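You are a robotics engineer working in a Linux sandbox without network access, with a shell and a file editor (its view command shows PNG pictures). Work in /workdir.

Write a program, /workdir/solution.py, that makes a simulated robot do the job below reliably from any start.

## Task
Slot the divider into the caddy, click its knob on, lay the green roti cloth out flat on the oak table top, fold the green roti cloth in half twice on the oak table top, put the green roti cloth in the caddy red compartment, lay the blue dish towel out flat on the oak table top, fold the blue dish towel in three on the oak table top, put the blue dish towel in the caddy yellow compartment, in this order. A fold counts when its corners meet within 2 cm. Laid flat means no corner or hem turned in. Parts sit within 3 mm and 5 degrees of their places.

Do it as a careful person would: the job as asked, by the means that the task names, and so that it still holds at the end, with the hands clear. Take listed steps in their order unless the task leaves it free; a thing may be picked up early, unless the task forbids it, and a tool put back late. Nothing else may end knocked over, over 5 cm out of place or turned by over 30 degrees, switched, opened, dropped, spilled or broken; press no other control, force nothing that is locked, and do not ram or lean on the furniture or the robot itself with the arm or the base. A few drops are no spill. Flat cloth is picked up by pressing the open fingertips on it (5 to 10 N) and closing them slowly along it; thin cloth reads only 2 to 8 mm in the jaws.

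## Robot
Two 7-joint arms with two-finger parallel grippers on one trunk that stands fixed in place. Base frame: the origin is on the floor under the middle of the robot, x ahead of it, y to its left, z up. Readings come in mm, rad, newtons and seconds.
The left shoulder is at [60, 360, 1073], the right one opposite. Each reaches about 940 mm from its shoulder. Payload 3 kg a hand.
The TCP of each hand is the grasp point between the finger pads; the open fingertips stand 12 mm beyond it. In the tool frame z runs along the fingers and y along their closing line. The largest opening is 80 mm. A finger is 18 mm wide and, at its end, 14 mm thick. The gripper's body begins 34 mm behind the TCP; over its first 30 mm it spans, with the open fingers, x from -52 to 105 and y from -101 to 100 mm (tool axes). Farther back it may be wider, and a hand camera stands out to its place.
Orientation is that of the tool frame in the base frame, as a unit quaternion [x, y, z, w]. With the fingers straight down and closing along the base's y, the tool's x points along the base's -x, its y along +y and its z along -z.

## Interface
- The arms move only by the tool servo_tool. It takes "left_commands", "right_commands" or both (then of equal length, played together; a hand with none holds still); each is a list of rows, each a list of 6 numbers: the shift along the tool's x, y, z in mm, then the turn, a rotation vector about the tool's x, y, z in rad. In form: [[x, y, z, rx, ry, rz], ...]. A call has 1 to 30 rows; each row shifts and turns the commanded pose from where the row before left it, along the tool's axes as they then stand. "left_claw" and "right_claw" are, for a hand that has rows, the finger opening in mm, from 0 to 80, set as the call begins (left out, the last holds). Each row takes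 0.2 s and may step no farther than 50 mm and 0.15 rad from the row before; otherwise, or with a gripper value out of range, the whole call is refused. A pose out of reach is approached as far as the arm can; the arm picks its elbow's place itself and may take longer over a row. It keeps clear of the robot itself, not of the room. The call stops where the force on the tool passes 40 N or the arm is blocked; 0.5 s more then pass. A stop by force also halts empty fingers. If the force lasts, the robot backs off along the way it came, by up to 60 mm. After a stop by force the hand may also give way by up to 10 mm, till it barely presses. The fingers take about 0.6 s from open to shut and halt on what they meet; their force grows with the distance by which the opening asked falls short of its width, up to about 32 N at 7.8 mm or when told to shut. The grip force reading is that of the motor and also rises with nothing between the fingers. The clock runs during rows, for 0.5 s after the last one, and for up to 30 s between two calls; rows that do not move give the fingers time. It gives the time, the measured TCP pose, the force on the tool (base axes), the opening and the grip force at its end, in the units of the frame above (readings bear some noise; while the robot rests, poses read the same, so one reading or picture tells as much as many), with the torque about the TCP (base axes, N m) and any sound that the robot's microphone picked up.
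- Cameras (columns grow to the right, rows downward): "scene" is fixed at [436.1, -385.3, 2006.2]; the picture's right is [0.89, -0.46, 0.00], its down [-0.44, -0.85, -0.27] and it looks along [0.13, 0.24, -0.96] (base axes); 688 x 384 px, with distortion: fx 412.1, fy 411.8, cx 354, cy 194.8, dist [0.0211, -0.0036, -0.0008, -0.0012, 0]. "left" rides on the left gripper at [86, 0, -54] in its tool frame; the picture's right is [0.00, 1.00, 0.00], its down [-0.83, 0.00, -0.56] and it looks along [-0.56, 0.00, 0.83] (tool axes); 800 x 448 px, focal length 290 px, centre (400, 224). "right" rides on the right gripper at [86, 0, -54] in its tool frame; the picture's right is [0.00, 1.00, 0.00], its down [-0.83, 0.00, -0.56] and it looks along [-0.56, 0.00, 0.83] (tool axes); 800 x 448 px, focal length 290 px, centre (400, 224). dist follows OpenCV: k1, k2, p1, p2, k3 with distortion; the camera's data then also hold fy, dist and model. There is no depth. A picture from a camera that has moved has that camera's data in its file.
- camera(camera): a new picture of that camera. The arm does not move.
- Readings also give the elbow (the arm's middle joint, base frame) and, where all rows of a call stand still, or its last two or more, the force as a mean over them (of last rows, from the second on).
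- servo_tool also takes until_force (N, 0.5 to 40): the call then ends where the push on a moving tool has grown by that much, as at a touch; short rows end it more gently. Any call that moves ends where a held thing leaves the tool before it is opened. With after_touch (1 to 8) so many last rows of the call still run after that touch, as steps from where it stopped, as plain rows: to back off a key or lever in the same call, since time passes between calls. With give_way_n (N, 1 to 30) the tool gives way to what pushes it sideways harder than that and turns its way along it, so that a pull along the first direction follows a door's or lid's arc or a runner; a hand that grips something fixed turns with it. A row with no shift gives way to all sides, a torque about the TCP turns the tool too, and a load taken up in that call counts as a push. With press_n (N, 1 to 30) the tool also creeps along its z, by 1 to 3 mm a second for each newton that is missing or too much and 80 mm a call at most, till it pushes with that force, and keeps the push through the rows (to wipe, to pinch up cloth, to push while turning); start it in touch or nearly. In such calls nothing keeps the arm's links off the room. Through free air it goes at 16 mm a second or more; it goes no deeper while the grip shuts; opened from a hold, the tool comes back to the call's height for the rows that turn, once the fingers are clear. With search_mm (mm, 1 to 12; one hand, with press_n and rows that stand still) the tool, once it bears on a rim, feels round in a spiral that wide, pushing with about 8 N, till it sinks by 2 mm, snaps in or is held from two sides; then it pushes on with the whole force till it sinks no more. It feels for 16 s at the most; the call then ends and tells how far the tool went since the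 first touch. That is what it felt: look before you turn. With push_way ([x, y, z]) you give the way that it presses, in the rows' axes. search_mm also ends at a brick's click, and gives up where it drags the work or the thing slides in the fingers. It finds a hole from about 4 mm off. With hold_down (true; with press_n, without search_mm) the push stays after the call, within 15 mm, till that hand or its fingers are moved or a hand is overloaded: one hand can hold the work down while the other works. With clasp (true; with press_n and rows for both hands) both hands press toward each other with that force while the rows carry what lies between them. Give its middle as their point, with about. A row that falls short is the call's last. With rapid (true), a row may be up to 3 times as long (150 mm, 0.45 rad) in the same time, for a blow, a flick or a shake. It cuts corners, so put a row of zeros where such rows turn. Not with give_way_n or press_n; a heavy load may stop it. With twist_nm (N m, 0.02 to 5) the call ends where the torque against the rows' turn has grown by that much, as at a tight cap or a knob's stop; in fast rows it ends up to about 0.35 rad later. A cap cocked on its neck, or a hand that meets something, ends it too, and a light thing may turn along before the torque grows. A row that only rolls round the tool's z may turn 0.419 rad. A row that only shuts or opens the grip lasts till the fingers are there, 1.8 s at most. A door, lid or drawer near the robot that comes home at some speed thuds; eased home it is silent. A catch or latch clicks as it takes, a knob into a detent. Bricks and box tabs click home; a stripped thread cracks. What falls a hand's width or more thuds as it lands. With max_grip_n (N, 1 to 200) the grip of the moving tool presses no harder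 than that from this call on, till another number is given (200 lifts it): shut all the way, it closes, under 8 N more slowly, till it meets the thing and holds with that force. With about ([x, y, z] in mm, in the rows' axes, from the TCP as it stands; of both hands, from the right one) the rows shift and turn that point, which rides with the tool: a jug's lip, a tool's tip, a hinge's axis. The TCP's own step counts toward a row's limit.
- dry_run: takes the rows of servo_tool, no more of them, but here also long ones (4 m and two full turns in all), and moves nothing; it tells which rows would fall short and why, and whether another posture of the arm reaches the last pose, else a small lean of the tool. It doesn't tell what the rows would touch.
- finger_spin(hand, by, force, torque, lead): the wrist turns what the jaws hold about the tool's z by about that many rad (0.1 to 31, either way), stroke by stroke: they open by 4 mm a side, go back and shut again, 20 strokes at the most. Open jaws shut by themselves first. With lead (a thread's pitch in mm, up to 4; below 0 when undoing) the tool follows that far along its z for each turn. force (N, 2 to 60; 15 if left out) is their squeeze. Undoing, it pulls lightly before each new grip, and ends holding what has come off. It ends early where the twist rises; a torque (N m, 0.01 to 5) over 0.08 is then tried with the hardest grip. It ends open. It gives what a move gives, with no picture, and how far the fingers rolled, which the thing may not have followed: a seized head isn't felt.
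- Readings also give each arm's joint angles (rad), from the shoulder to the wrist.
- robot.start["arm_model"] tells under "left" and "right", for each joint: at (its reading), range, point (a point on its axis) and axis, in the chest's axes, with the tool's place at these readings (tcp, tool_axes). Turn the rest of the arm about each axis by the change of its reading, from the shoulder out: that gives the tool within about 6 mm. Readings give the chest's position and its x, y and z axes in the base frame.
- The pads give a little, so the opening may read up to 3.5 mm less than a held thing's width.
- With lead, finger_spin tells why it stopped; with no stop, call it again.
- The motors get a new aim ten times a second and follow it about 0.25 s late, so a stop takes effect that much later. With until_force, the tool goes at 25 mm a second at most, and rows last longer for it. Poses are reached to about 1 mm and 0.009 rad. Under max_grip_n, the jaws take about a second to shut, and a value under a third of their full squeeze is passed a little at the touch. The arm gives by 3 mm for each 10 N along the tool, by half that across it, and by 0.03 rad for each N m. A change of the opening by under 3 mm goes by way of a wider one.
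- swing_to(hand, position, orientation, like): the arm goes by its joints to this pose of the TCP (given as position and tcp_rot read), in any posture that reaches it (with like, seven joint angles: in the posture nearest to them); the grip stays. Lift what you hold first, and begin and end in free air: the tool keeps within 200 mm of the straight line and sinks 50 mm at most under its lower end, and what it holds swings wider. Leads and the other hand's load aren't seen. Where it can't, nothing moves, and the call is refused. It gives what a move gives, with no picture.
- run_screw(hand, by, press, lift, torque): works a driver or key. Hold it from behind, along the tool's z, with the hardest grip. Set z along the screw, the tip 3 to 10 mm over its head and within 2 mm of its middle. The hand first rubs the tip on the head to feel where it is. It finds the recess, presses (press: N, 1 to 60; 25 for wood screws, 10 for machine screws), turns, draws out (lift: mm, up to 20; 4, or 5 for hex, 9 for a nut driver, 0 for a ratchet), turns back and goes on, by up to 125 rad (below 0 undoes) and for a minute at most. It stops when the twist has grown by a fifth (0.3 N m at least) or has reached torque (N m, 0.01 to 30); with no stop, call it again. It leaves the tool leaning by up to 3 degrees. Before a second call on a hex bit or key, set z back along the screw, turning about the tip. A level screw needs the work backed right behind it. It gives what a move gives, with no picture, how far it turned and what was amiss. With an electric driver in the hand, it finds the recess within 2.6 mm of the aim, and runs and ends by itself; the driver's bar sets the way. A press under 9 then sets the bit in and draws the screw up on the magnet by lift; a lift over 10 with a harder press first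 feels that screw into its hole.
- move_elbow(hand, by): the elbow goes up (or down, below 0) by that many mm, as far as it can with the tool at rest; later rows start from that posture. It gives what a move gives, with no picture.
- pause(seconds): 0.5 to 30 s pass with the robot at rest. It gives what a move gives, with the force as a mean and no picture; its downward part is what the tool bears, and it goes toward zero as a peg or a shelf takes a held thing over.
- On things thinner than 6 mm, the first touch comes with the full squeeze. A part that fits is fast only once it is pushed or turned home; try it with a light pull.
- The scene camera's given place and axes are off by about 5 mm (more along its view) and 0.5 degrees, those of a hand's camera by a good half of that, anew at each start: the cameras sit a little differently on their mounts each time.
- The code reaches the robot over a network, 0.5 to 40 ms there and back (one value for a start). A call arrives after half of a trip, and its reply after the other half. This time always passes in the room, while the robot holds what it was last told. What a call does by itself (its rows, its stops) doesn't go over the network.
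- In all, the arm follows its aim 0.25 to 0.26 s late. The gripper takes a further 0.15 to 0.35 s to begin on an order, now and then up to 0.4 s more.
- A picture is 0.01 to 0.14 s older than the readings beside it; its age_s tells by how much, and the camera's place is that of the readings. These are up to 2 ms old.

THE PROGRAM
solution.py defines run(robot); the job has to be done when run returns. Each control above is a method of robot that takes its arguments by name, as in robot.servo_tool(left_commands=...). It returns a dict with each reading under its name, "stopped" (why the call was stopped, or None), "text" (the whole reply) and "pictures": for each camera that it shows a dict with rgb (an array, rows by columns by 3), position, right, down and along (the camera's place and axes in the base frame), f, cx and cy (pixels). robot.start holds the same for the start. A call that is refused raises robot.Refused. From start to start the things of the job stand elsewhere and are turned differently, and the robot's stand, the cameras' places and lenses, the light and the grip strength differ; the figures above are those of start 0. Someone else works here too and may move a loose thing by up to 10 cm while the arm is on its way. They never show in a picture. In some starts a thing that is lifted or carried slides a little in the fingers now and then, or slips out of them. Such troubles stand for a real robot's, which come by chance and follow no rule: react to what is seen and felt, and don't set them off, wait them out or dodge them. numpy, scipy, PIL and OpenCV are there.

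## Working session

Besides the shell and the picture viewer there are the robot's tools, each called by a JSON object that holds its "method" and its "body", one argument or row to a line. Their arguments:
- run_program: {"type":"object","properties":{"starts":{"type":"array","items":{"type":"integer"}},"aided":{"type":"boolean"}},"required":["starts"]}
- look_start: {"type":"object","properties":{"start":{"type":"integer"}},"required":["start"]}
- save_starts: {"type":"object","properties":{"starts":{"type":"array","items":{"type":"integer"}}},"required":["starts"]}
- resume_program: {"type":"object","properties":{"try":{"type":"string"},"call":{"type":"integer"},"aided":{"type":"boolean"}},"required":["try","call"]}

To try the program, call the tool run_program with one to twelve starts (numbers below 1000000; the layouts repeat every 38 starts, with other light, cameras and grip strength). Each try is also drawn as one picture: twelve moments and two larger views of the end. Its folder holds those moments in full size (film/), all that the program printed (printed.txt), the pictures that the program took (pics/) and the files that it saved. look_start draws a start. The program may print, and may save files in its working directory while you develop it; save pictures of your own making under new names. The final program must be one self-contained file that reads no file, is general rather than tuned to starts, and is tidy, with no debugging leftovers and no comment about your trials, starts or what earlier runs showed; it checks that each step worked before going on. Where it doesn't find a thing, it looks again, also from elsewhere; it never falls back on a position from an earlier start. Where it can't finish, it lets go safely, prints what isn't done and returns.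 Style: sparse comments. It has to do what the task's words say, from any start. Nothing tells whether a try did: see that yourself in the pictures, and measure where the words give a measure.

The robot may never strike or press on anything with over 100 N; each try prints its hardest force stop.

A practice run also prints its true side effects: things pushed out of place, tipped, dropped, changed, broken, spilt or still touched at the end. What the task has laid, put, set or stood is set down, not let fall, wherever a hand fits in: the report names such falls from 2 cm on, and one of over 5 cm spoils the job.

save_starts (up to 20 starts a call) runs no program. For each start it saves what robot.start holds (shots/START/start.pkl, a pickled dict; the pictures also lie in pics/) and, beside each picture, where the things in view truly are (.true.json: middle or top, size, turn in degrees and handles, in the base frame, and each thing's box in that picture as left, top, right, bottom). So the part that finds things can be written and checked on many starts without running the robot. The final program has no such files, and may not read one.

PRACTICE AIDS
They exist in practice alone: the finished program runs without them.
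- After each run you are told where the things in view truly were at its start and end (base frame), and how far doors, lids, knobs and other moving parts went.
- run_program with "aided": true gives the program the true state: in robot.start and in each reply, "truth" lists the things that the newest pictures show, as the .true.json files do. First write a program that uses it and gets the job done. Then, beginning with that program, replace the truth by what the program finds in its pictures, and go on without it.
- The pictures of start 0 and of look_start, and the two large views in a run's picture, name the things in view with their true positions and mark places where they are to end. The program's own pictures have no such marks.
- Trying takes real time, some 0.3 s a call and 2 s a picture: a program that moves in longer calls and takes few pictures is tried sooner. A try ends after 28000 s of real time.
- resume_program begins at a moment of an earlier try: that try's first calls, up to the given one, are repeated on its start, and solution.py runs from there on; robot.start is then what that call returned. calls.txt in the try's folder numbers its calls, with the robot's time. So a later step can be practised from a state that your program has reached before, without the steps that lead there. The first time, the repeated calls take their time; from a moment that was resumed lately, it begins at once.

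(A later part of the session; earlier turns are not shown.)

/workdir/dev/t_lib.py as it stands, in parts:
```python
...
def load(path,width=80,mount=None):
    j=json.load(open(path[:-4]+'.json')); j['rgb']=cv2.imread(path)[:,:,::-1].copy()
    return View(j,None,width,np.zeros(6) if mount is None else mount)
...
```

```bash
cd /workdir; cat dev/p2_rigid.py; cat dev/p1_sheet.py
```

```text
PARK = {'left': (vec(500, 440, 980), tool(-0.9)), 'right': (vec(480, -420, 960), tool(0.9))}
HAND = np.array([[x, y, z] for x in np.linspace(-52, 105, 13) for y in np.linspace(-100, 100, 15) for z in (-34, -64)
                 if abs(x) < 30 or abs(y) < 55])


def eye(place, R):
    """The pose that brings the hand's camera to this place."""
    return place - R @ CAMERA_AT, R


def lengthways(pose):
    return pose[1][:, 0] * np.sign(pose[1][1, 0])


class Bench:
    """The table and the caddy on it, and the fitting of the caddy's parts by the right hand."""

    def __init__(self, arms):
        self.arms = arms
        self.holder = self.knob = None
        self.views = []

    def inside(self, x, y, z):
        return self.caddy[0] + self.caddy[1] @ vec(x, y, z)

    def watch(self):
        """Where the left hand sees the slot from the side."""
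        return eye(self.inside(0, 440, 185), tool(-math.pi / 2, 0.62))

    def find_caddy(self):
        a, above = self.arms, vec(440, -330)
        for elsewhere in (vec(600, -250), vec(400, -450), vec(450, -150), vec(600, -450)):
            a.move(a.rise(200), {'right': eye(at(above, TOP + 450), tool(0, -0.3)), 'left': eye(vec(480, 330, TOP + 470), tool(0, -0.35))}, claw=80)
            view = a.look('right')
            rough = spot_caddy(view, TOP)
            pose, share = align([view], CADDY, lambda x: nudged(rough, x[:3], UP * x[3]), vec(20, 20, 8, 0.1)) if rough else (None, 0)
            log('find caddy', share * 100, pose and pose[0])  #dbg
            if share > 0.7:
                self.caddy = at(pose[0], TOP), pose[1]
                return view
            centred = rough and rough[0][:2] - vec(90, 0)
            above = centred if rough and norm(centred - above) > 30 else elsewhere
        raise Trouble('the caddy is not in sight')

    def survey(self):
        """Find the table and the caddy, and learn from the caddy how the hand cameras sit."""
        a = self.arms
        views = {'right': [self.find_caddy()], 'left': [a.look('left')]}
        for stop in ({'right': (self.inside(30, -110, 230), tool(1.57)), 'left': a.stretched('left', self.inside(0, 230, 250), tool(-1.57))},
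                     {'right': (self.inside(60, 0, 240), tool(3.0, -0.15)), 'left': self.watch()}):
            a.move(stop)
            for h in HANDS:
                views[h].append(a.look(h))
        rough = self.caddy

        def place(x):
            for h, mount in zip(HANDS, (x[4:10], x[10:])):
                a.mount[h] = mount
                for view in views[h]:
                    view.remount(mount)
            return nudged(rough, x[:3], UP * x[3])
        spread = np.r_[10, 10, 0.1, 0.01, np.tile(np.repeat([0.6, 0.001], 3), 2)]
        self.caddy, share = align(views['left'][1:] + views['right'], CADDY, place, spread, (16, 10, 6, 4, 2.5))
        log('caddy', self.caddy[0], yaw_of(self.caddy[1] @ DOWN) * 573, share * 100, *[m * np.repeat([1, 57.3], 3) for m in a.mount.values()])  #dbg
        if share < 0.7:
            raise Trouble('the views of the caddy do not agree')
        self.table = spot_table([views[h][0] for h in HANDS], self.caddy)
        self.views = views['right'] + views['left']
        self.knob = self.sighted(KNOB, self.views)

    def refit(self, view):
        """Follow the caddy, which slides easily; False if it is not where it was."""
        pose, share = standing([view], CADDY, self.caddy, reaches=(5, 3, 2.5))
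        log('refit', pose[0] * 10, yaw_of(pose[1] @ DOWN) * 573, share * 100)  #dbg
        if share > 0.45 and (norm(pose[0] - self.caddy[0]) > 1.2 or abs(yaw_of(pose[1] @ self.caddy[1].T @ DOWN)) > 0.008):
            self.caddy = pose
        return share > 0.45

    def side_view(self):
        """The left camera's view of the slot, with the caddy found anew if it has been moved."""
        a = self.arms
        view = a.look('left')
        if not self.refit(view):
            a.move({'left': eye(vec(480, self.caddy[0][1] + 400, TOP + 430), tool(-math.pi / 2, 0))})
            above = a.look('left')
            rough = spot_caddy(above, self.caddy[0][2])
            self.caddy = standing([above], CADDY, rough)[0] if rough else self.caddy
            a.move({'left': self.watch()})
            view = a.look('left')
            if not self.refit(view):
                raise Trouble('the caddy is lost from sight')
        return view

    def sighted(self, shape, views):
        spot, reaches = (spot_knob, (6, 4, 2.5)) if shape is KNOB else (spot_divider, (40, 20, 10, 6, 4, 2.5))
        for view in views:
            fits = [standing([view], shape, pose, reaches=reaches) for pose in spot(view, self.caddy)]
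            fits = [(pose, share) for pose, share in fits if share > 0.8 and (abs(pose[0][:2] - self.table) < TABLE).all()]
            log('sighted', *[(int(100 * s), p[0].round(1).tolist()) for p, s in fits])  #dbg
            if fits:
                return max(fits, key=lambda fit: fit[1])[0]

    def search(self, shape):
        """Look for a thing that stands on the table, from one place after another."""
        a = self.arms
        for place in ((-20, -130, 340), (0, -300, 330), (0, 30, 300), (-200, -50, 400), (-200, -350, 400)):
            a.move(a.rise(), {'right': a.nearer('right', *eye(at(self.table, TOP) + place, tool(0, -0.2))), 'left': PARK['left']}, claw=80)
            pose = self.sighted(shape, [a.look('right')])
            if pose:
                return pose
        raise Trouble('it is not standing anywhere in sight')

    def room(self, P, hollow=False):
        """How far these points stay from the table, the wall behind it and the things on it."""
        boxes = [(self.holder, vec(110, 30, -9)), (self.knob, vec(25, 25, 13))]
        parts = [((0, 0), at(HALF, RIM + 1))]
        if hollow:
            parts = [((side * (HALF[0] - 4), 0), (8, HALF[1], RIM)) for side in (-1, 1)] + [((0, side * (HALF[1] - 4)), (HALF[0], 8, RIM)) for side in (-1, 1)]
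            parts += [((0, SLOT), (HALF[0], 8, FLOOR + 2 * BOARD[2])), ((0, SLOT), (18, 18, ON_PEG + 13))]
        boxes += [((self.inside(*xy, 0), self.caddy[1]), np.array(half)) for xy, half in parts]
        gaps = [P[:, 2] - TOP + 10 * hollow, self.table[0] + TABLE[0] - 5 - P[:, 0]]
        for thing, half in boxes:
            if thing:
                gaps.append((abs((P - thing[0]) @ thing[1]) * vec(1, 1, 0) + (P[:, 2:] - thing[0][2]) * UP - half).max(1))
        return np.min(gaps)

    def easiest(self, ways):
        """Of grips with their costs, the cheapest that is in reach and has room on its way in."""
        best = math.inf, None
        for cost, p, R in sorted(ways, key=lambda w: w[0]):
            cost += max(0, 4 - self.arms.spare('right', p, R))
            if cost < best[0]:
                cost += max(0, 6 - min(self.room(p + (HAND - back * UP) @ R.T) for back in (0, 20, 40))) / 3
                best = min(best, (cost, (p, R)), key=lambda b: b[0])
        return best[1]

    def divider_grip(self, pose):
        along, ways = lengthways(pose), []
        for roll in np.arange(0, 0.7, 0.025):
            for pitch in (0, -0.1, 0.1, -0.2, 0.2):
                R = turn(along, -roll) @ turn(np.cross(UP, along), pitch) @ tool(heading(along))
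                ways += [(5 * roll + abs(pitch) + abs(shift) / 90, pose[0] + shift * along + UP * (BOARD[2] - 10 + 6 * roll), R) for shift in range(-75, 76, 15)]
        return self.easiest(ways)

    def knob_grip(self, pose):
        p = pose[0] + UP * 9.5
        out = heading(p - self.arms.shoulder['right'])
        return self.easiest([(lean + abs(yaw) / 30, p, tool(out + yaw, lean, out)) for yaw in (0, -0.8, 0.8, 1.57, 2.35, math.pi)
                             for lean in (np.arange(0, 0.95, 0.05) if yaw in (0, math.pi) else [0])])

    def take(self, shape, pose, grip, opening, width):
        """Close in on a thing, look again, grip it and ease it up; gives its pose and the hand's, or None."""
        a = self.arms
        for height in (110, 60):
            p, R = grip(pose)
            a.move(a.rise() if height > 100 else {}, {'right': (p - height * R[:, 2], R), 'left': PARK['left']}, claw=80)
            pose, share = standing([a.look('right')], shape, pose, reaches=(14, 8, 5, 3))
            log('close', pose[0] * 10, share * 100)  #dbg
            truth(a, 'near', pose)  #dbg
            if share < 0.5:
                return None
        p, R = grip(pose)
        a.move({'right': (p - 30 * R[:, 2], R)}, claw=opening)
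        if a.feel({'right': (p, R)}, 6):
            a.move({'right': (p - 60 * R[:, 2], R)})
            return None
        a.steer('right', (p, R), 6)
        a.hold(['right'], 1, claw=0)
        say(a, 'gripped')  #dbg
        hand = a.pose('right')
        if abs(a.width('right') - width) < 4:
            a.play(a.route([{'right': (p - 28 * R[:, 2], R)}], 10))
            say(a, 'lifted')  #dbg
        if abs(a.width('right') - width) < 4:
            a.move({'right': (at(p - 60 * R[:, 2], TOP + 135), R)}, step=30)
            return pose, hand

    def in_hand(self, shape, local, views, spread):
        """Where the held thing now sits in the right hand's frame."""
        hand = self.arms.pose('right')
        pose, share = edgewise(views, shape, carried(hand, local), hand[1][:, 1], spread, reaches=(16, 10, 6, 4, 2.5))
        found = carried(inverse(hand), pose)
        log('in hand', found[0] * 10, 'moved', (found[0] - local[0]) * 10, Rot.from_matrix(found[1] @ local[1].T).as_rotvec() * 573, share * 100)  #dbg
        truth(self.arms, 'held', pose)  #dbg
        return found if share > 0.25 else local

    def bringing(self, local, x, y, z, slant=np.eye(3)):
        """The right hand's pose that brings the held thing to this place in the caddy."""
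        return carried((self.inside(x, y, z), self.caddy[1] @ slant), inverse(local))

    def let_go(self, opening, lower=False):
        a = self.arms
        if lower and 4 < a.width('right') < 30:
            a.feel({'right': (at(a.aim['right'][0], TOP + 20), a.aim['right'][1])}, 4)
        a.hold(['right'], 1, claw=opening)
        a.move(a.shifted(['right'], UP * 90))

    def sits(self, shape, height):
        """Whether the left camera sees this part level in the middle of the slot, at this height."""
        self.arms.move({'left': self.watch()})
        view = self.side_view()
        home = self.inside(0, SLOT, height), self.caddy[1]
        pose, share = align([view], shape, lambda x: nudged(home, UP * x[0], home[1][:, 1] * x[1]), vec(8, 0.1), (6, 4, 2.5))
        log('sits', (pose[0] - home[0]) * 10, pose[1][2, 0] * 573, share * 100)  #dbg
        truth(self.arms, 'seated', pose)  #dbg
        return share > 0.4 and norm(pose[0] - home[0]) < 2.5 and abs(pose[1][2, 0]) < (0.15 if shape is KNOB else 0.015)

    def insert(self, local):
        """Work the near end in between its ribs, draw it up to the wall, then work the far end in."""
        a = self.arms
        sway = np.tile([0, 0.5, 1, 0.5, 0, -0.5, -1, -0.5], 2)

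        def to(x, near, far, near_aside=0.0, far_aside=0.0):
            slant = turn(UP, (far_aside - near_aside) / (2 * BOARD[0])) @ turn(vec(0, 1, 0), (near - far) / (2 * BOARD[0]))
            return self.bringing(local, x, SLOT + (near_aside + far_aside) / 2, RIM + BOARD[2] + (near + far) / 2, slant)
        a.play(a.route([{'right': to(0, 55, 55), 'left': self.watch()}]))
        for attempt, bias in enumerate((0, 0, 4, -4, 7, -7)):
            a.play(a.route([{'right': to(0, 20, 20)}]))
            if a.width('right') < 4:
                return False
            local = self.in_hand(DIVIDER, local, [self.side_view()], vec(8, 8, 0.1))
            wide = 2.5 + 0.5 * attempt
            a.play(a.route([{'right': to(2.2, 6, 12)}, {'right': to(2.2, -2, 5)}], 6))
            a.play({'right': [to(2.2, z, 5, y, y) for z, y in zip(np.linspace(-3, -11, 16), wide * sway)]
                    + [to(x, -11, 5) for x in (2.2, 0.5, -1.2)] + [to(-1.2, -11, z) for z in (2, -1)]}, until_force=20)
            say(a, 'dipped')  #dbg
            a.play(a.route([{'right': to(-1, -12, z, 0, y)} for z, y in zip(np.linspace(-3, -12, 16), bias + (wide + 0.5) * sway)] + [{'right': to(0, -14, -14)}]), until_force=20)
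            say(a, 'level')  #dbg
            local = self.in_hand(DIVIDER, local, [self.side_view()], vec(8, 8, 0.1))
            p, R = carried(a.pose('right'), local)
            log('ends', p[2] + vec(-1, 1) * BOARD[0] * R[2, 0] - self.inside(0, 0, RIM + BOARD[2])[2])  #dbg
            if p[2] + BOARD[0] * abs(R[2, 0]) < self.inside(0, 0, RIM + BOARD[2] - 8)[2]:
                bottom = to(0, FLOOR - RIM, FLOOR - RIM)
                for newtons in (6, 10, 15):
                    a.feel({'right': (bottom[0] - 2 * UP, bottom[1])}, newtons, 5)
                    say(a, 'down')  #dbg
                    if a.pose('right')[0][2] < bottom[0][2] + 2.5:
                        return True
            print('RETRY', end=' ')  #dbg
        return False

    def slot_divider(self):
        pose = self.sighted(DIVIDER_ON_OAK, self.views)
        for _ in range(4):
            taken = self.take(DIVIDER_ON_OAK, pose or self.search(DIVIDER_ON_OAK), self.divider_grip, 36, 8)
            if taken:
                self.holder, (p, R) = taken
                along = lengthways(self.holder)
                upright = turn(along, -math.asin(R[2, 1] * np.sign(np.cross(UP, along) @ R[:, 1]))) @ R
                local = carried(inverse((p, upright)), (self.holder[0], turn(UP, heading(along))))
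                self.arms.play(self.arms.route([{'right': self.arms.nearer('right', at(self.arms.aim['right'][0], TOP + 150), upright)}]))
                self.insert((local[0] * vec(1, 0, 1), local[1]))
            self.let_go(36, lower=bool(taken) and self.arms.pose('right')[0][2] > TOP + 60)
            if taken and self.sits(DIVIDER, FLOOR + BOARD[2]):
                return
            print('AGAIN', end=' ')  #dbg
            pose = None
        raise Trouble('it would not go in')

    def push_on(self, local):
        """Bring the knob over the peg and push till it clicks."""
        a = self.arms
        for dx, dy in ((0, 0), (0, 0), (2, 0), (-2, 0), (0, 2), (0, -2)):
            to = lambda z: self.bringing(local, dx, SLOT + dy, ON_PEG + z)
            a.play(a.route([{'right': to(30), 'left': self.watch()}]))
            if a.width('right') < 18:
                return False
            local = self.in_hand(KNOB, local, [self.side_view(), a.look('right')], vec(2, 2, 0.02))
            a.play(a.route([{'right': to(16)}], 6))
            for newtons in (6, 14):
                a.steer('right', to(-3), newtons)
                say(a, 'push')  #dbg
                if 'snap' in a.read['text']:
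                    return True
                if a.pose('right')[0][2] > to(6)[0][2]:
                    break
            print('RETRY', end=' ')  #dbg
        return False

    def click_knob(self):
        pose, self.knob = self.knob, None
        for _ in range(4):
            taken = self.take(KNOB, pose or self.search(KNOB), self.knob_grip, 48, 24.5)
            clicked = False
            if taken:
                pose, hand = taken
                local = carried(inverse(hand), (pose[0], turn(UP, wrap(yaw_of(hand[1]), math.pi))))
                clicked = self.push_on((local[0] * vec(1, 0, 1), local[1]))
            self.let_go(50, lower=bool(taken) and not clicked)
            if taken and self.sits(KNOB, ON_PEG) or clicked:
                return
            print('AGAIN', end=' ')  #dbg
            pose = None
        raise Trouble('it would not click on')


class Corner:
    """A tip of a cloth's outline; `square` tells how much it looks like a corner of the weave."""

    def __init__(self, sheet, k):
        n = len(sheet.rim)
        sides = [(k + d * np.arange(8, 30)) % n for d in (-1, 1)]
        self.k, self.point = k, sheet.rim[k]
        self.ways = [d * unit(sheet.along[s].mean(0)) for d, s in zip((-1, 1), sides)]
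        angle = math.acos(np.clip(-self.ways[0] @ self.ways[1], -1, 1))
        skew = np.mean([sheet.skew[s].mean() for s in sides])
        blunt = max(0.0, angle - sheet.bend[k])
        self.square = math.exp(-((angle - math.pi / 2) / 0.45) ** 2 - (skew / 0.28) ** 2 - (blunt / 0.4) ** 2)
        self.inward = unit(sheet.rim[(k + 20) % n] + sheet.rim[k - 20] - 2 * self.point)


class Sheet:
    """The outline of a cloth on the table, counterclockwise in steps of 1 mm, with its hems and corners."""

    def __init__(self, view, colour, lo, hi, z, fence=None):
        self.lo, self.colour = np.array(lo, float), colour
        self.img, seen = view.plan(lo, hi, z)
        warm, red, _ = against_oak(self.img, seen)
        dyes = {'green': (red < -0.42) & (warm - red > -0.12), 'blue': (warm < -0.85) & (warm - red < -0.35)}
        dyes = {k: morph(m & seen, cv2.MORPH_OPEN, 1) for k, m in dyes.items()}
        gap = {k: ndimage.distance_transform_edt(~m) if m.any() else np.full(m.shape, 999.0) for k, m in dyes.items()}
        mask = seen & (warm < -0.2) & (gap[colour] < 24) & (gap[colour] <= np.minimum(*gap.values()))
        if fence is not None:
            mask &= cv2.fillConvexPoly(np.zeros(mask.shape, np.uint8), np.int32(fence - self.lo), 1) > 0
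        mask = ndimage.binary_fill_holes(morph(morph(mask, cv2.MORPH_CLOSE, 2), cv2.MORPH_OPEN, 2))
        labels, n = ndimage.label(mask)
        self.mask = labels == 1 + np.argmax(np.bincount(labels.ravel())[1:]) if n else mask
        self.area = int(self.mask.sum())
        if self.area < 1500:
            self.area = 0
            return
        self.whole = not (morph(self.mask, cv2.MORPH_DILATE, 3) & ~seen).any()
        self.middle = self.lo + ndimage.center_of_mass(self.mask)[::-1]
        self.ink = blur(red if colour == 'green' else warm, 1.0)
        self.trace()
        peak = np.abs(self.bend) >= ndimage.maximum_filter1d(np.abs(self.bend), 25, mode='wrap')
        self.kinks = np.flatnonzero(peak & (np.abs(self.bend) > 0.62))
        self.corners = [Corner(self, k) for k in self.kinks if self.bend[k] > 0.85]
        self.hems = self.find_hems()

    def sample(self, img, points):
        return ndimage.map_coordinates(img, np.moveaxis((points - self.lo)[..., ::-1], -1, 0), order=1)

    def trace(self):
        c = max(cv2.findContours(self.mask.astype(np.uint8), cv2.RETR_EXTERNAL, cv2.CHAIN_APPROX_NONE)[0], key=len)[::-1, 0]
        c = ndimage.gaussian_filter1d(c.astype(float), 1.5, axis=0, mode='wrap')
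        c = np.vstack([c, c[:1]])
        s = np.r_[0, np.cumsum(np.linalg.norm(np.diff(c, axis=0), axis=1))]
        c = self.rim = self.lo + np.stack([np.interp(np.arange(0, s[-1]), s, c[:, k]) for k in (0, 1)], 1)
        back, ahead = c - np.roll(c, 14, 0), np.roll(c, -14, 0) - c
        self.bend = wrap(np.arctan2(ahead[:, 1], ahead[:, 0]) - np.arctan2(back[:, 1], back[:, 0]))
        t = np.roll(c, -6, 0) - np.roll(c, 6, 0)
        self.along = t / (np.linalg.norm(t, axis=1, keepdims=True) + 1e-9)
        self.inward = np.stack([-self.along[:, 1], self.along[:, 0]], 1)
        g = cv2.Sobel(self.ink, cv2.CV_32F, 1, 0) + 1j * cv2.Sobel(self.ink, cv2.CV_32F, 0, 1)
        weave = np.abs(g) ** 2 * morph(self.mask, cv2.MORPH_ERODE, 5) * np.exp(4j * np.angle(g))
        re, im = (self.sample(blur(a, 8 if self.colour == 'green' else 12), c + 8 * self.inward) for a in (weave.real, weave.imag))
        self.skew = np.abs(wrap(np.arctan2(im, re) / 4 - np.arctan2(t[:, 1], t[:, 0]), math.pi / 2))
        stripes = g ** 2 * morph(self.mask, cv2.MORPH_ERODE, 5)
        re, im = (self.sample(blur(a, 14), c + 14 * self.inward) for a in (stripes.real, stripes.imag))
        self.lengthwise = np.cos(np.arctan2(im, re) - 2 * np.arctan2(t[:, 1], t[:, 0])) < 0

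    def find_hems(self):
        """Stretches of the outline that run with the weave, as first index and length."""
        n = len(self.rim)
        good = ndimage.median_filter(self.skew, 25, mode='wrap') < 0.24
        for c in self.corners:
            for d in (-1, 1):
                if good[(c.k + 14 * d) % n]:
                    good[(c.k + d * np.arange(15)) % n] = True
        good[self.kinks] = False
        first = int(np.argmin(good))
        labels, _ = ndimage.label(np.roll(good, -first))
        return [((s.start + first - 1) % n, s.stop - s.start + 1) for s, in ndimage.find_objects(labels) if s.stop - s.start > 50]

    def square_at(self, k):
        return max([c.square for c in self.corners if abs(wrap(c.k - k, len(self.rim))) < 8], default=0.0)

    def box(self):
        """The four corners of the least rectangle round the outline, counterclockwise from the near right one."""
        b = cv2.boxPoints(cv2.minAreaRect((self.rim - self.lo).astype(np.float32))) + self.lo
        return np.array(sorted(b, key=lambda p: heading(p - b.mean(0))))

    def quad(self):
        """Corners where the outline's four sides would meet, and by how much each side falls in at most."""
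        b = self.box()
        marks = [int(np.argmin(np.linalg.norm(self.rim - p, axis=1))) for p in b]
        sides = [self.rim[(i + np.arange((j - i) % len(self.rim) + 1)) % len(self.rim)] for i, j in zip(marks, np.roll(marks, -1))]
        if min(map(len, sides)) < 30:
            return b, np.full(4, 99.0)
        lines = [cv2.fitLine(np.float32(side[8:-8]), cv2.DIST_L1, 0, 0.01, 0.01).ravel() for side in sides]
        normals = [perp(l[:2]) * np.sign(perp(l[:2]) @ (self.middle - l[2:])) for l in lines]
        if min(abs(perp(normals[k - 1]) @ normals[k]) for k in range(4)) < 0.5:
            return b, np.full(4, 99.0)
        q = np.array([np.linalg.solve([normals[k - 1], normals[k]], [normals[k - 1] @ lines[k - 1][2:], normals[k] @ lines[k][2:]]) for k in range(4)])
        return q, np.array([((side - l[2:]) @ n).max() for side, l, n in zip(sides, lines, normals)])
```

```bash
cd /workdir; cat dev/p1_solid.py; cat dev/x_dbg.py dev/x_id.py dev/lab.py dev/b.sh dev/build.sh dev/labv.py dev/labm.sh; cat lab/queue.txt; ls; ls runs 2>/dev/null | tail -5
```

```text
HALF, RIM, WALL, FLOOR, SLOT = vec(155, 190), 48.7, 8.0, 5.5, 8.0
BOARD = vec(146, 4, 25)
ON_PEG = FLOOR + 2 * BOARD[2] + 12.5
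TABLE = vec(350, 560)


def cuboid(half):
    return np.array([[x, y, z] for x in (-1, 1) for y in (-1, 1) for z in (-1, 1)]) * half


def lathe(*profile):
    return np.array([at(r * way(a), z) for r, z in profile for a in np.arange(0, 6.28, math.pi / 16)])


def nudged(pose, shift, twist):
    return pose[0] + shift, Rot.from_rotvec(twist).as_matrix() @ pose[1]


def carried(pose, local):
    return pose[0] + pose[1] @ local[0], pose[1] @ local[1]


def inverse(pose):
    return -pose[1].T @ pose[0], pose[1].T


class Caddy:
    """The caddy's white lines: both edges of its rim and of the strip under the slot."""
    channel, pitch = 2, 6.0

    def edges(self, view, pose):
        for inset, dark in ((0, 3), (WALL, -3)):
            for out in (vec(1, 0), vec(0, 1), vec(-1, 0), vec(0, -1)):
                middle, half = out * (HALF - inset), perp(out) * (HALF - 14)
                yield at(middle - half, RIM), at(middle + half, RIM), at(middle + dark * out, RIM)
        for side in (-1, 1):
            yield vec(-130, SLOT + 5 * side, FLOOR), vec(130, SLOT + 5 * side, FLOOR), vec(0, SLOT + 8 * side, FLOOR)


class Solid:
    """A thing made of convex pieces, known by its dark silhouette in one colour channel."""

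    def __init__(self, channel, pitch, *pieces):
        self.channel, self.pitch, self.pieces = channel, pitch, pieces

    def edges(self, view, pose):
        image = lambda P: view.project(pose[0] + P @ pose[1].T).astype(np.float32)
        for piece in self.pieces:
            hull = piece[cv2.convexHull(image(piece), returnPoints=False).ravel()]
            others = [cv2.convexHull(image(other)) for other in self.pieces if other is not piece]
            for a, b in zip(hull, np.roll(hull, -1, 0)):
                if all(cv2.pointPolygonTest(other, image((a + b) / 2).tolist(), True) < -1 for other in others):
                    yield a, b, piece.mean(0)


CADDY = Caddy()
DIVIDER_ON_OAK, DIVIDER = Solid(1, 4.0, cuboid(BOARD)), Solid(0, 4.0, cuboid(BOARD))
KNOB = Solid(0, 2.0, lathe((9, -12.5), (9, 2)), lathe((12, 1.5), (12.8, 3), (12.8, 10.5), (11.5, 12.5)))


def match(view, shape, pose, reach):
    """Points on a shape's edges, their normals in the picture and where the picture brightens along them."""
    spots = []
    for a, b, dark in shape.edges(view, pose):
        n = math.ceil(norm(b - a) / shape.pitch)
        spots += [(a + (b - a) * t, a + (b - a) * t + unit(b - a), dark) for t in (np.arange(n) + 0.5) / n]
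    spots = np.array(spots).reshape(-1, 3, 3)
    uv, on, dark = np.moveaxis(view.project(pose[0] + spots @ pose[1].T), 1, 0)
    normal = (on - uv)[:, ::-1] * vec(-1, 1)
    normal *= np.sign(((uv - dark) * normal).sum(1, keepdims=True)) / (np.linalg.norm(normal, axis=1, keepdims=True) + 1e-9)
    t = np.arange(-reach - 1, reach + 1.01, 0.25)
    img = blur(view.rgb[..., shape.channel], 0.7)
    profile = ndimage.map_coordinates(img, np.moveaxis((uv[:, None] + t[:, None] * normal[:, None])[..., ::-1], -1, 0), order=1, mode='nearest')
    slope = ndimage.gaussian_filter1d(profile, 2, axis=1, order=1, mode='nearest') * 4
    k = 4 + np.argmax((slope * np.exp(-0.5 * (t / reach) ** 2))[:, 4:-4], 1)
    near = k[:, None] + np.arange(-4, 5)
    weight = np.take_along_axis(slope, near, 1)
    weight = np.maximum(weight - 0.6 * weight.max(1, keepdims=True), 0) + 1e-9
    rows, seen = np.arange(len(k)), view.clear(uv)
    found = seen & (slope[rows, k] > 1.5 + 0.025 * profile[rows, k])
    offset = (weight * t[near]).sum(1) / weight.sum(1)
    return spots[found, 0], normal[found], (uv + offset[:, None] * normal)[found], seen.sum()


def align(views, shape, place, spread, reaches=(10, 6, 4, 2.5)):
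    """Vary place(x) till the shape's edges lie on the pictures'; gives the pose and the share of them that do."""
    x = np.zeros(len(spread))
    for reach in reaches:
        pose = place(x)
        marks = [match(view, shape, pose, reach) for view in views]

        def misfit(x):
            p, R = place(x)
            return np.concatenate([((view.project(p + P @ R.T) - uv) * normal).sum(1) for view, (P, normal, uv, _) in zip(views, marks)])

        def cost(x):
            d = misfit(x) * 6 / reach
            return np.r_[np.sign(d) * np.sqrt(np.log1p(d * d)) * reach / 6, 0.5 * x / spread]
        x = optimize.least_squares(cost, x, x_scale=spread, max_nfev=15).x
    hits = (np.abs(misfit(x)) < 1.2).sum()
    return place(x), hits / max(20, sum(m[3] for m in marks))


def standing(views, shape, pose, **options):
    """Fit a thing that stands on the table."""
    return align(views, shape, lambda x: nudged(pose, at(x, 0), UP * x[2]), vec(20, 20, 0.1), **options)


def edgewise(views, shape, pose, normal, spread, **options):
    """Fit a thing that can only slide and turn in the plane with this normal."""
    level = unit(np.cross(normal, UP))
    return align(views, shape, lambda x: nudged(pose, x[0] * level + x[1] * np.cross(level, normal), x[2] * normal), spread, **options)


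def tints(img):
    """The logarithms of red over blue, of red over green and of green itself."""
    L = np.log(img.astype(np.float32) + 4)
    return blur(L[..., 0] - L[..., 2], 0.8), blur(L[..., 0] - L[..., 1], 0.8), blur(L[..., 1], 0.8)


def against_oak(img, seen):
    warm, red, light = tints(img)
    oak = seen & (warm > 0.3) & (warm < 0.85) & (red > 0.1) & (red < 0.42)
    if oak.sum() < 200:
        raise Trouble('the table is not in sight')
    return [a - np.median(a[oak]) for a in (warm, red, light)]


def patches(mask):
    """The cells of each patch as column and row, the largest patch first."""
    labels, _ = ndimage.label(mask)
    cells = [np.argwhere(labels[box] == k + 1)[:, ::-1] + (box[1].start, box[0].start) for k, box in enumerate(ndimage.find_objects(labels))]
    return sorted(cells, key=len, reverse=True)


def spot_caddy(view, z):
    lo = vec(150, -800)
    img, seen = view.plan(lo, (1000, 300), z + FLOOR, 2)
    warm, red, _ = against_oak(img, seen)
    liners = [patches(morph(seen & m, cv2.MORPH_OPEN, 6)) for m in ((red > 0.45) & (warm - red < 0.05), (warm - red > 0.4) & (red < 0.25))]
    if not all(p and len(p[0]) > 2500 for p in liners):
        return None
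    reds, yellows = (lo + 2.0 * p[0] for p in liners)
    centre, _, slant = cv2.minAreaRect(np.vstack([reds, yellows]).astype(np.float32))
    yaw = heading(yellows.mean(0) - reds.mean(0)) - math.pi / 2
    yaw += wrap(math.radians(slant) - yaw, math.pi / 2)
    white = blur(view.plan(lo, (1000, 300), z + RIM, 2)[0][..., 2], 1)
    ridges = white - blur(white, 4)
    line = np.array([a + (b - a) * t for a, b, _ in CADDY.edges(view, None) if a[2] == RIM for t in np.linspace(0, 1, 30)])
    shifts = np.array([(x, y) for x in range(-40, 41, 2) for y in range(-40, 41, 2)]) + centre
    best = []
    for angle in yaw + np.linspace(-0.06, 0.06, 7):
        cells = (shifts[:, None] + (line @ turn(UP, angle).T)[:, :2] - lo) / 2
        score = ndimage.map_coordinates(ridges, np.moveaxis(cells[..., ::-1], -1, 0), order=1).sum(1)
        best.append((score.max(), angle, *shifts[score.argmax()]))
    _, yaw, x, y = max(best)
    return vec(x, y, z), turn(UP, yaw)


def spot_divider(view, caddy):
    lo, z = vec(250, -700), caddy[0][2] + FLOOR + BOARD[2]
    img, seen = view.plan(lo, (1150, 400), z, 1.5)
    warm, red, light = against_oak(img, seen)
    brown = seen & (red > 0.06) & (red - 0.25 * light > 0.2) & (light < -0.15)
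    shade = view.hit(view.project(caddy[0] + (cuboid(at(HALF, RIM / 2)) + UP * RIM / 2) @ caddy[1].T), z)
    brown = cv2.fillConvexPoly(brown.astype(np.uint8), cv2.convexHull(np.int32((shade[:, :2] - lo) / 1.5)), 0)
    for cells in patches(morph(morph(brown, cv2.MORPH_OPEN, 1), cv2.MORPH_CLOSE, 5))[:4]:
        centre, size, slant = cv2.minAreaRect((lo + 1.5 * cells).astype(np.float32))
        if 150 < max(size) < 420 and min(size) < 130:
            yield at(centre, z), turn(UP, math.radians(slant) + math.pi / 2 * (size[1] > size[0]))


def spot_knob(view, caddy):
    lo, z = vec(250, -700), caddy[0][2]
    img, seen = view.plan(lo, (1150, 450), z + 14, 1.5)
    warm, red, light = against_oak(img, seen)
    black = seen & ((light < -0.35) & (warm < -0.15) | (light < -1.2) & (red < 0.08)) & (warm > -1.0) & (red > -0.36)
    ring = np.array([24 * way(a) for a in np.arange(0, 6.28, 0.2)])
    for cells in patches(morph(black, cv2.MORPH_OPEN, 3)):
        around = ndimage.map_coordinates(warm, (cells.mean(0) + ring)[:, ::-1].T, order=0, cval=-1)
        if 100 < len(cells) < 900 and np.ptp(cells, axis=0).max() < 42 and (around > -0.25).mean() > 0.6:
            yield at(lo + 1.5 * cells.mean(0), z + 12.5), np.eye(3)


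def spot_table(views, caddy):
    """The middle of the table: where a rectangle of its size covers the most oak."""
    lo, votes = vec(100, -800), 0
    for view in views:
        img, seen = view.plan(lo, (1250, 750), TOP, 2)
        warm, red, _ = against_oak(img, seen)
        votes = votes + seen * (1.0 * ((abs(warm) < 0.2) & (abs(red) < 0.12)) - ((warm < -0.28) & (warm > -0.9) & (red > -0.4)))
    (x0, y0), (x1, y1) = (np.int32((caddy[0][:2] + side * (HALF + 60) - lo) / 2).clip(0) for side in (-1, 1))
    votes[y0:y1, x0:x1] = votes[y0:y1, x0:x1].clip(0)
    cover = cv2.boxFilter(votes, -1, (int(TABLE[0]), int(TABLE[1])), borderType=cv2.BORDER_CONSTANT)
    return lo + 2.0 * np.array(np.unravel_index(cover.argmax(), cover.shape))[::-1]


import time, pickle  #dbg
LOG = open('log.txt', 'w')  #dbg
COUNT = [0]  #dbg
def log(*a):  #dbg
    print(*[np.round(x, 1).tolist() if isinstance(x, (np.ndarray, float)) else x for x in a], file=LOG, flush=True)  #dbg
def say(arms, tag):  #dbg
    r = arms.read  #dbg
    log(tag, 't', r['clock'], [l for l in r['text'].split('\n') if not l.startswith(('left_', 'right_', 'chest', 'clock')) and 'joints allow' not in l], *[(h[0], r[h + '_position'], r[h + '_ft_force'], r[h + '_width']) for h in HANDS])  #dbg
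def snap(arms, h, tag):  #dbg
    COUNT[0] += 1  #dbg
    cv2.imwrite('c%03d_%s.png' % (COUNT[0], tag), arms.robot.camera(camera=h)['pictures'][h]['rgb'][:, :, ::-1])  #dbg
def draw(s, tag, marks=(), view=None):  #dbg
    COUNT[0] += 1  #dbg
    im = np.ascontiguousarray(np.clip(s.img[:, :, ::-1] * (190.0 / np.percentile(s.img[s.img[..., 0] > 0][:, 0], 70)), 0, 255).astype(np.uint8))  #dbg
    pt = lambda p: tuple(int(round(v)) for v in p[:2] - s.lo)  #dbg
    for k0, m in s.hems:  #dbg
        cv2.polylines(im, [np.int32((s.rim - s.lo - 3 * s.inward)[(k0 + np.arange(m)) % len(s.rim)])], False, (0, 255, 255), 1)  #dbg
    for c in s.corners:  #dbg
        cv2.circle(im, pt(c.point), int(2 + 8 * c.square), (0, 0, 255), 1)  #dbg
    for p in marks:  #dbg
        cv2.circle(im, pt(p), 4, (255, 0, 255), -1)  #dbg
    cv2.imwrite('s%03d_%s.png' % (COUNT[0], tag), np.ascontiguousarray(im.transpose(1, 0, 2)[::-1, ::-1]))  #dbg
    if getattr(s, 'dump', None):  #dbg
        pickle.dump(s.dump, open('v%03d.pkl' % COUNT[0], 'wb'))  #dbg
def dump(a, h, tag):  #dbg
    COUNT[0] += 1  #dbg
    v = a.look(h)  #dbg
    cv2.imwrite('c%03d_%s.png' % (COUNT[0], tag), v.rgb[:, :, ::-1])  #dbg
    pickle.dump({k: x for k, x in v.__dict__.items() if k != 'rgb'}, open('c%03d_%s.pkl' % (COUNT[0], tag), 'wb'))  #dbg
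LOOKS = [0]  #dbg
def keep(view, h):  #dbg
    LOOKS[0] += 1  #dbg
    log('look', LOOKS[0], h)  #dbg
    pickle.dump({k: x for k, x in view.__dict__.items() if k != 'rgb'}, open('k%03d_%s.pkl' % (LOOKS[0], h), 'wb'))  #dbg
def truth(a, tag, pose):  #dbg
    for t in getattr(a, 'truth', None) or []:  #dbg
        if t['name'] in ('caddy divider', 'divider knob', 'linen caddy', 'divider holder'): log('   true', tag, t['name'], t['centre'], t['yaw'], t['tilt'], t['foot_top_z'])  #dbg
    if pose: log('   mine', tag, pose[0], yaw_of(pose[1] @ DOWN) * 57.3)  #dbg

_L = [[632, 234, 447, -739], [479, 260, 546, -227], [661, 210, 606, -345], [568, 182, 643, -244], [474, 237, 655, -244], [602, 311, 600, -262], [525, 254, 522, -256], [501, 351, 641, -168], [526, 280, 485, -203], [524, 336, 526, -116], [592, 278, 389, -621], [502, 198, 339, -674], [580, 278, 387, -623], [502, 211, 474, -262], [539, 314, 388, -622], [440, 282, 668, -172], [570, 238, 594, -223], [622, 308, 649, -188], [483, 367, 566, -134], [617, 233, 614, -296], [502, 232, 366, -647], [559, 191, 610, -287], [648, 251, 575, -196], [653, 241, 504, -180], [502, 311, 577, -207], [479, 344, 584, -160], [606, 243, 512, -191], [489, 232, 515, -252], [592, 238, 340, -672], [599, 322, 571, -213], [628, 247, 477, -218], [479, 275, 628, -260], [598, 202, 341, -672], [520, 392, 606, -133], [507, 355, 405, -599], [525, 289, 541, -158], [533, 218, 364, -650], [472, 211, 636, -270]]


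def start_id(robot):
    s = robot.start
    return int(np.argmin(np.abs(np.array(_L) - (s["left_position"][:2] + s["right_position"][:2])).sum(1)))



def run(robot):
    import json
    t0 = time.time()
    lines = open('/workdir/lab/queue.txt').read().split('\n')
    open('/workdir/lab/queue.txt', 'w').write('\n'.join(lines[1:]))
    count = [0]

    class Counted:
        start, Refused = robot.start, robot.Refused

        def __getattr__(self, name):
            def call(**k):
                r = getattr(robot, name)(**k)
                count[0] += 1
                return r
            return call
    a = Arms(Counted())
    b = Bench(a)
    S = pickle.load(open('/workdir/lab/bench.pkl', 'rb'))
    a.mount, b.table, b.caddy, b.holder = S['mount'], S['table'], S['caddy'], S['holder']
    G, B = Folder(b, 'green'), Folder(b, 'blue')
    for t in robot.start.get('truth') or []:
        if t['name'] == 'green roti cloth': G.last = np.array(t['centre'][:2])
        if t['name'] == 'blue dish towel': B.last = np.array(t['centre'][:2])
    env = dict(globals(), a=a, b=b, G=G, B=B, robot=robot)
    exec(open('/workdir/dev/labfn.py').read(), env)
    print(lines[0], end=' => ')
    try:
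        exec(lines[0], env)
    except Trouble as e:
        print('TROUBLE', e)
    while count[0] < env.get('PAD', 49):
        a.robot.dry_run(left_commands=[[0, 0, 0, 0, 0, 0]])
    a.robot.pause(seconds=0.5)
    print('calls', count[0], 'real', round(time.time() - t0))
#!/bin/bash
/workdir/dev/build.sh p0_core.py x_dbg.py x_id.py p1_solid.py p1_sheet.py p2_rigid.py p3_cloth.py p4_fold.py "$@"
#!/bin/bash
# usage: [FINAL=1] build.sh part...
cd /workdir/dev
if [ -n "$FINAL" ]; then cat "$@" | grep -v '#dbg$' > ../solution.py; else cat "$@" > ../solution.py; fi
python -m py_compile ../solution.py && wc -l ../solution.py
import sys,glob,cv2,numpy as np
# labv.py out runs... : one row per run: spy pictures + survey drawings
rows=[]; S=300
for r in sys.argv[2:]:
    d=glob.glob(f'runs/{r}_*')[0]; ims=[]
    for f in sorted(glob.glob(d+'/[cs][0-9]*.png'),key=lambda f:f.split('/')[-1][1:4]):
        im=cv2.imread(f); n=f.split('/')[-1]
        if n[0]=='s':
            m=((im[...,0]==0)&(im[...,1]==255)&(im[...,2]==255))|((im[...,0]==0)&(im[...,1]==0)&(im[...,2]==255))
            ys,xs=np.nonzero(m); c=((xs.min()+xs.max())/2,(ys.min()+ys.max())/2); k=int(max(np.ptp(xs),np.ptp(ys))+40)
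            if n.startswith('s001') and len(sys.argv)>3 and r!=sys.argv[2]: continue
            im=cv2.getRectSubPix(im,(k,k),c)
        else:
            im=im[68:448,210:590]; im=np.clip(im*(210/np.percentile(im,98)),0,255).astype(np.uint8)
        im=cv2.resize(im,(S,S),interpolation=cv2.INTER_AREA if im.shape[0]>S else cv2.INTER_CUBIC)
        cv2.putText(im,r+' '+n[5:-4],(3,12),0,0.45,(0,255,255),1); ims.append(im)
    for k in range(0,len(ims),6): rows.append(np.hstack(ims[k:k+6]))
W=max(r.shape[1] for r in rows)
cv2.imwrite(sys.argv[1],np.vstack([cv2.copyMakeBorder(r,0,2,0,W-r.shape[1],0) for r in rows]))
#!/bin/bash
# labm.sh run crop cols : spy pictures + survey drawings
cd /workdir; python dev/mos.py view/a.png $3 ${4:-0.8} $(for r in ${1//,/ }; do for f in runs/${r}_*/c[0-9]*.png; do echo $f@$2; done; done)
python dev/crop.py view/b.png ${5:-340} 1.3 4 $(for r in ${1//,/ }; do ls runs/${r}_*/s[0-9]*.png | tail -${6:-1}; done)
python -c "
import cv2,numpy as np
a,b=cv2.imread('view/a.png'),cv2.imread('view/b.png'); W=max(a.shape[1],b.shape[1]); cv2.imwrite('view/a.png',np.vstack([cv2.copyMakeBorder(x,0,0,0,W-x.shape[1],0) for x in (a,b)]))"
__pycache__
dev
lab
pics
runs
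shots
solution.py
start0
view
030_start31
031_start31
032_start31
033_start31
034_start31
```

```bash
cd /workdir; ls runs | grep ^018; for d in runs/018_*; do echo $d; grep -E '^(solo|caddy|duo)' $d/log.txt; grep -A12 '^solo' $d/log.txt | grep -E '^(widths|dry)'; ls $d | grep -E 'stowed|thirds' | tr '\n' ' '; echo; done; cat dev/after.py dev/crop.py dev/mos.py; python - <<'E'
import pickle
s=pickle.load(open('/workdir/shots/0/start.pkl','rb'))
m=s['arm_model']['right']
for k,v in m.items(): print(k,v)
E
```

```text
018_start11
018_start18
018_start26
018_start28
018_start29
018_start3
018_start4
018_start9
runs/018_start11
caddy [530.4, -427.5, 729.9] -2.1 95.5 [5.0, 0.4, 0.7, -0.1, -0.1, 0.1] [2.5, 0.1, 3.7, 0.1, -0.2, 0.2]
solo 1 1 [621.7, -2.1] [481.5, -517.2] [603.5, -517.9]
solo 3 -1 [457.8, 20.6] [643.5, -330.8] [431.5, -330.0]
widths 60 [2.6]
widths 60 [3.6]
s013_stowed.png s018_thirds.png s019_stowed.png 
runs/018_start18
caddy [530.4, -278.3, 729.1] -9.3 97.4 [3.0, -0.7, 2.7, -0.0, -0.5, 1.0] [2.0, 1.1, 3.0, -0.0, -0.6, 0.9]

runs/018_start26
caddy [429.5, -377.4, 729.4] -0.2 99.6 [2.0, 1.8, -2.0, -0.3, -0.1, -0.0] [-1.2, 1.5, 8.9, -0.1, -0.1, 0.1]
solo 1 1 [608.9, 47.3] [383.4, -465.2] [500.4, -465.5]
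duo [35.0, 35.0]
widths 60 [2.7]
s012_stowed.png s019_thirds.png s020_stowed.png 
runs/018_start28
caddy [530.0, -428.1, 730.4] -0.3 98.7 [5.1, 0.2, -3.5, -0.0, -0.2, 0.2] [-2.1, -0.9, -1.1, -0.1, 0.2, 0.5]
solo 1 1 [616.8, -4.3] [482.7, -516.1] [602.8, -516.3]
duo [35.0, 35.0]
widths 60 [3.4]
s016_stowed.png s023_thirds.png s024_stowed.png 
runs/018_start29
caddy [630.9, -328.1, 730.2] -1.8 99.3 [3.3, 3.5, -7.3, -0.0, -0.1, 0.3] [1.3, -2.8, -4.3, 0.1, 0.1, 0.3]
solo 1 1 [644.1, 94.1] [581.5, -416.9] [704.7, -417.3]
solo 3 -1 [502.6, 94.2] [743.2, -231.4] [531.2, -230.7]
widths 60 [3.3]
widths 60 [3.9]
s012_stowed.png s019_thirds.png s020_stowed.png 
runs/018_start3
caddy [579.6, -377.5, 729.9] 1.8 97.1 [0.7, -3.2, -0.4, 0.0, -0.0, -0.4] [-1.2, 3.1, 1.6, -0.0, -0.1, -0.2]
solo 1 1 [614.5, 54.1] [532.5, -467.3] [647.9, -467.0]
solo 0 1 [500.0, 10.5] [464.6, -282.4] [676.6, -281.6]
widths 60 [4.3]
widths 60 [5.8]
s014_stowed.png s019_thirds.png s020_stowed.png 
runs/018_start4
caddy [479.6, -328.0, 732.2] 0.3 99.3 [-0.5, 1.5, 1.1, -0.1, -0.1, -0.0] [2.0, -0.6, -4.5, 0.3, -0.1, 0.1]

runs/018_start9
caddy [580.4, -278.1, 730.7] -0.9 98.2 [0.3, -1.8, 5.9, 0.1, 0.1, 0.2] [-1.2, -0.4, -6.5, 0.1, 0.2, -0.1]
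solo 1 1 [625.6, 149.5] [535.1, -366.8] [652.1, -367.0]
solo 0 1 [480.7, 195.8] [469.4, -180.7] [681.4, -181.0]
widths 60 [4.9]
widths 60 [9.2]
widths 65 [11.2]
s018_thirds.png s019_stowed.png 
import sys,glob,re,cv2,numpy as np
# after.py out regex offsets(comma; 1 = first look after the line, -1 = last before) crop scale cols runs...
out,rx,offs,crop,sc,cols=sys.argv[1:7]; crop=list(map(int,crop.split(','))); ims=[]
for run in sys.argv[7:]:
    pics=sorted((p for p in glob.glob(f'{run}/pics/*.png') if '/000_' not in p),key=lambda p:int(p.split('/')[-1].split('_')[0]))
    n=0
    for l in open(run+'/log.txt'):
        if l.startswith('look '): n=int(l.split()[1])
        elif re.search(rx,l):
            for o in map(int,offs.split(',')):
                k=n+o-1 if o>0 else n+o
                im=cv2.imread(pics[k])[crop[1]:crop[3],crop[0]:crop[2]]
                im=np.clip(im*(200/np.percentile(im,98)),0,255).astype(np.uint8)
                im=cv2.resize(im,None,fx=float(sc),fy=float(sc),interpolation=cv2.INTER_AREA if float(sc)<1 else cv2.INTER_CUBIC)
                cv2.putText(im,run.split('start')[1]+' '+pics[k].split('/')[-1][:-4]+' '+l.strip()[:28],(3,12),0,0.45,(0,255,255),1); ims.append(im)
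cols=int(cols)
while len(ims)%cols: ims.append(ims[0]*0)
cv2.imwrite(out,np.vstack([np.hstack(ims[k:k+cols]) for k in range(0,len(ims),cols)]))
import sys, glob, cv2, numpy as np, pickle, os
# crop.py out size scale cols glob... : survey drawings cropped round the cloth (yellow outline)
out, size, sc, cols = sys.argv[1], int(sys.argv[2]), float(sys.argv[3]), int(sys.argv[4]); ims=[]
for g in sys.argv[5:]:
  for f in sorted(glob.glob(g)):
    im=cv2.imread(f); m=((im[...,0]==0)&(im[...,1]==255)&(im[...,2]==255))|((im[...,0]==0)&(im[...,1]==0)&(im[...,2]==255))
    ys,xs=np.nonzero(m); c=((xs.min()+xs.max())/2,(ys.min()+ys.max())/2) if len(xs) else (340,400)
    im=cv2.getRectSubPix(im,(size,size),c); im=cv2.resize(im,None,fx=sc,fy=sc,interpolation=cv2.INTER_AREA if sc<1 else cv2.INTER_CUBIC)
    cv2.putText(im,f.split('start')[-1].replace('/',' ')[:-4],(3,12),0,0.45,(0,255,255),1); ims.append(im)
while len(ims)%cols: ims.append(ims[0]*0)
cv2.imwrite(out,np.vstack([np.hstack(ims[k:k+cols]) for k in range(0,len(ims),cols)]))
import sys, cv2, numpy as np
# usage: mos.py out cols scale files...
out, cols, sc = sys.argv[1], int(sys.argv[2]), float(sys.argv[3])
ims=[]
for f in sys.argv[4:]:
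    crop=None
    if '@' in f: f,c=f.split('@'); crop=list(map(int,c.split(',')))
    import glob; f=sorted(glob.glob(f))[0]
    im=cv2.imread(f)
    if crop: im=im[crop[1]:crop[3],crop[0]:crop[2]]
    im=cv2.resize(im,None,fx=sc,fy=sc,interpolation=cv2.INTER_AREA if sc<1 else cv2.INTER_CUBIC)
    cv2.putText(im,f.split('/')[-1][:-4],(3,12),0,0.4,(0,255,255),1)
    ims.append(im)
H=max(i.shape[0] for i in ims);W=max(i.shape[1] for i in ims)
ims=[cv2.copyMakeBorder(i,0,H-i.shape[0],0,W-i.shape[1],0) for i in ims]
while len(ims)%cols: ims.append(ims[0]*0)
cv2.imwrite(out,np.vstack([np.hstack(ims[k:k+cols]) for k in range(0,len(ims),cols)]))
at [-0.72257, 0.09756, -0.05376, 2.20767, 0.00698, 0.83654, -0.78069]
range [[-2.86234, 2.86234], [-1.72788, 1.72788], [-2.86234, 2.86234], [0.10472, 3.03687], [-2.86234, 2.86234], [-0.57596, 3.12414], [-3.64774, 2.07694]]
point [[60.0, -360.0, 0.0], [60.0, -360.0, 0.0], [83.1, -380.3, 314.5], [141.7, -437.9, 306.5], [383.8, -677.0, 110.4], [383.8, -677.0, 110.4], [446.3, -738.9, 3.4]]
axis [[0.0, 0.0, 1.0], [0.6613, 0.7502, 0.0], [0.073, -0.0644, 0.9953], [0.7005, 0.7137, -0.0052], [0.5273, -0.5225, -0.6701], [0.7038, 0.7104, 0.0], [0.0, 0.0, -1.0]]
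slides [False, False, False, False, False, False, False]
tcp [446.3, -738.9, -96.6]
tool_axes [[-1.0, 0.0, 0.0], [0.0, 1.0, 0.0], [0.0, 0.0, -1.0]]
```

```bash
cd /workdir; python dev/crop.py view/a.png 340 1.0 6 'runs/018_start11/s01[89]*' 'runs/018_start29/s0[12][90]_[ts]*' 'runs/018_start3/s0[12][90]_[ts]*' 'runs/018_start9/s01[89]*' 'runs/018_start26/s0[12][90]_[ts]*' 'runs/018_start28/s02[34]_[ts]*'; python dev/after.py view/b.png '^solo [03]' 2,3,4 150,0,650,448 0.6 6 runs/018_start11 runs/018_start29 runs/018_start3 runs/018_start9
```

```text
(no output)
```

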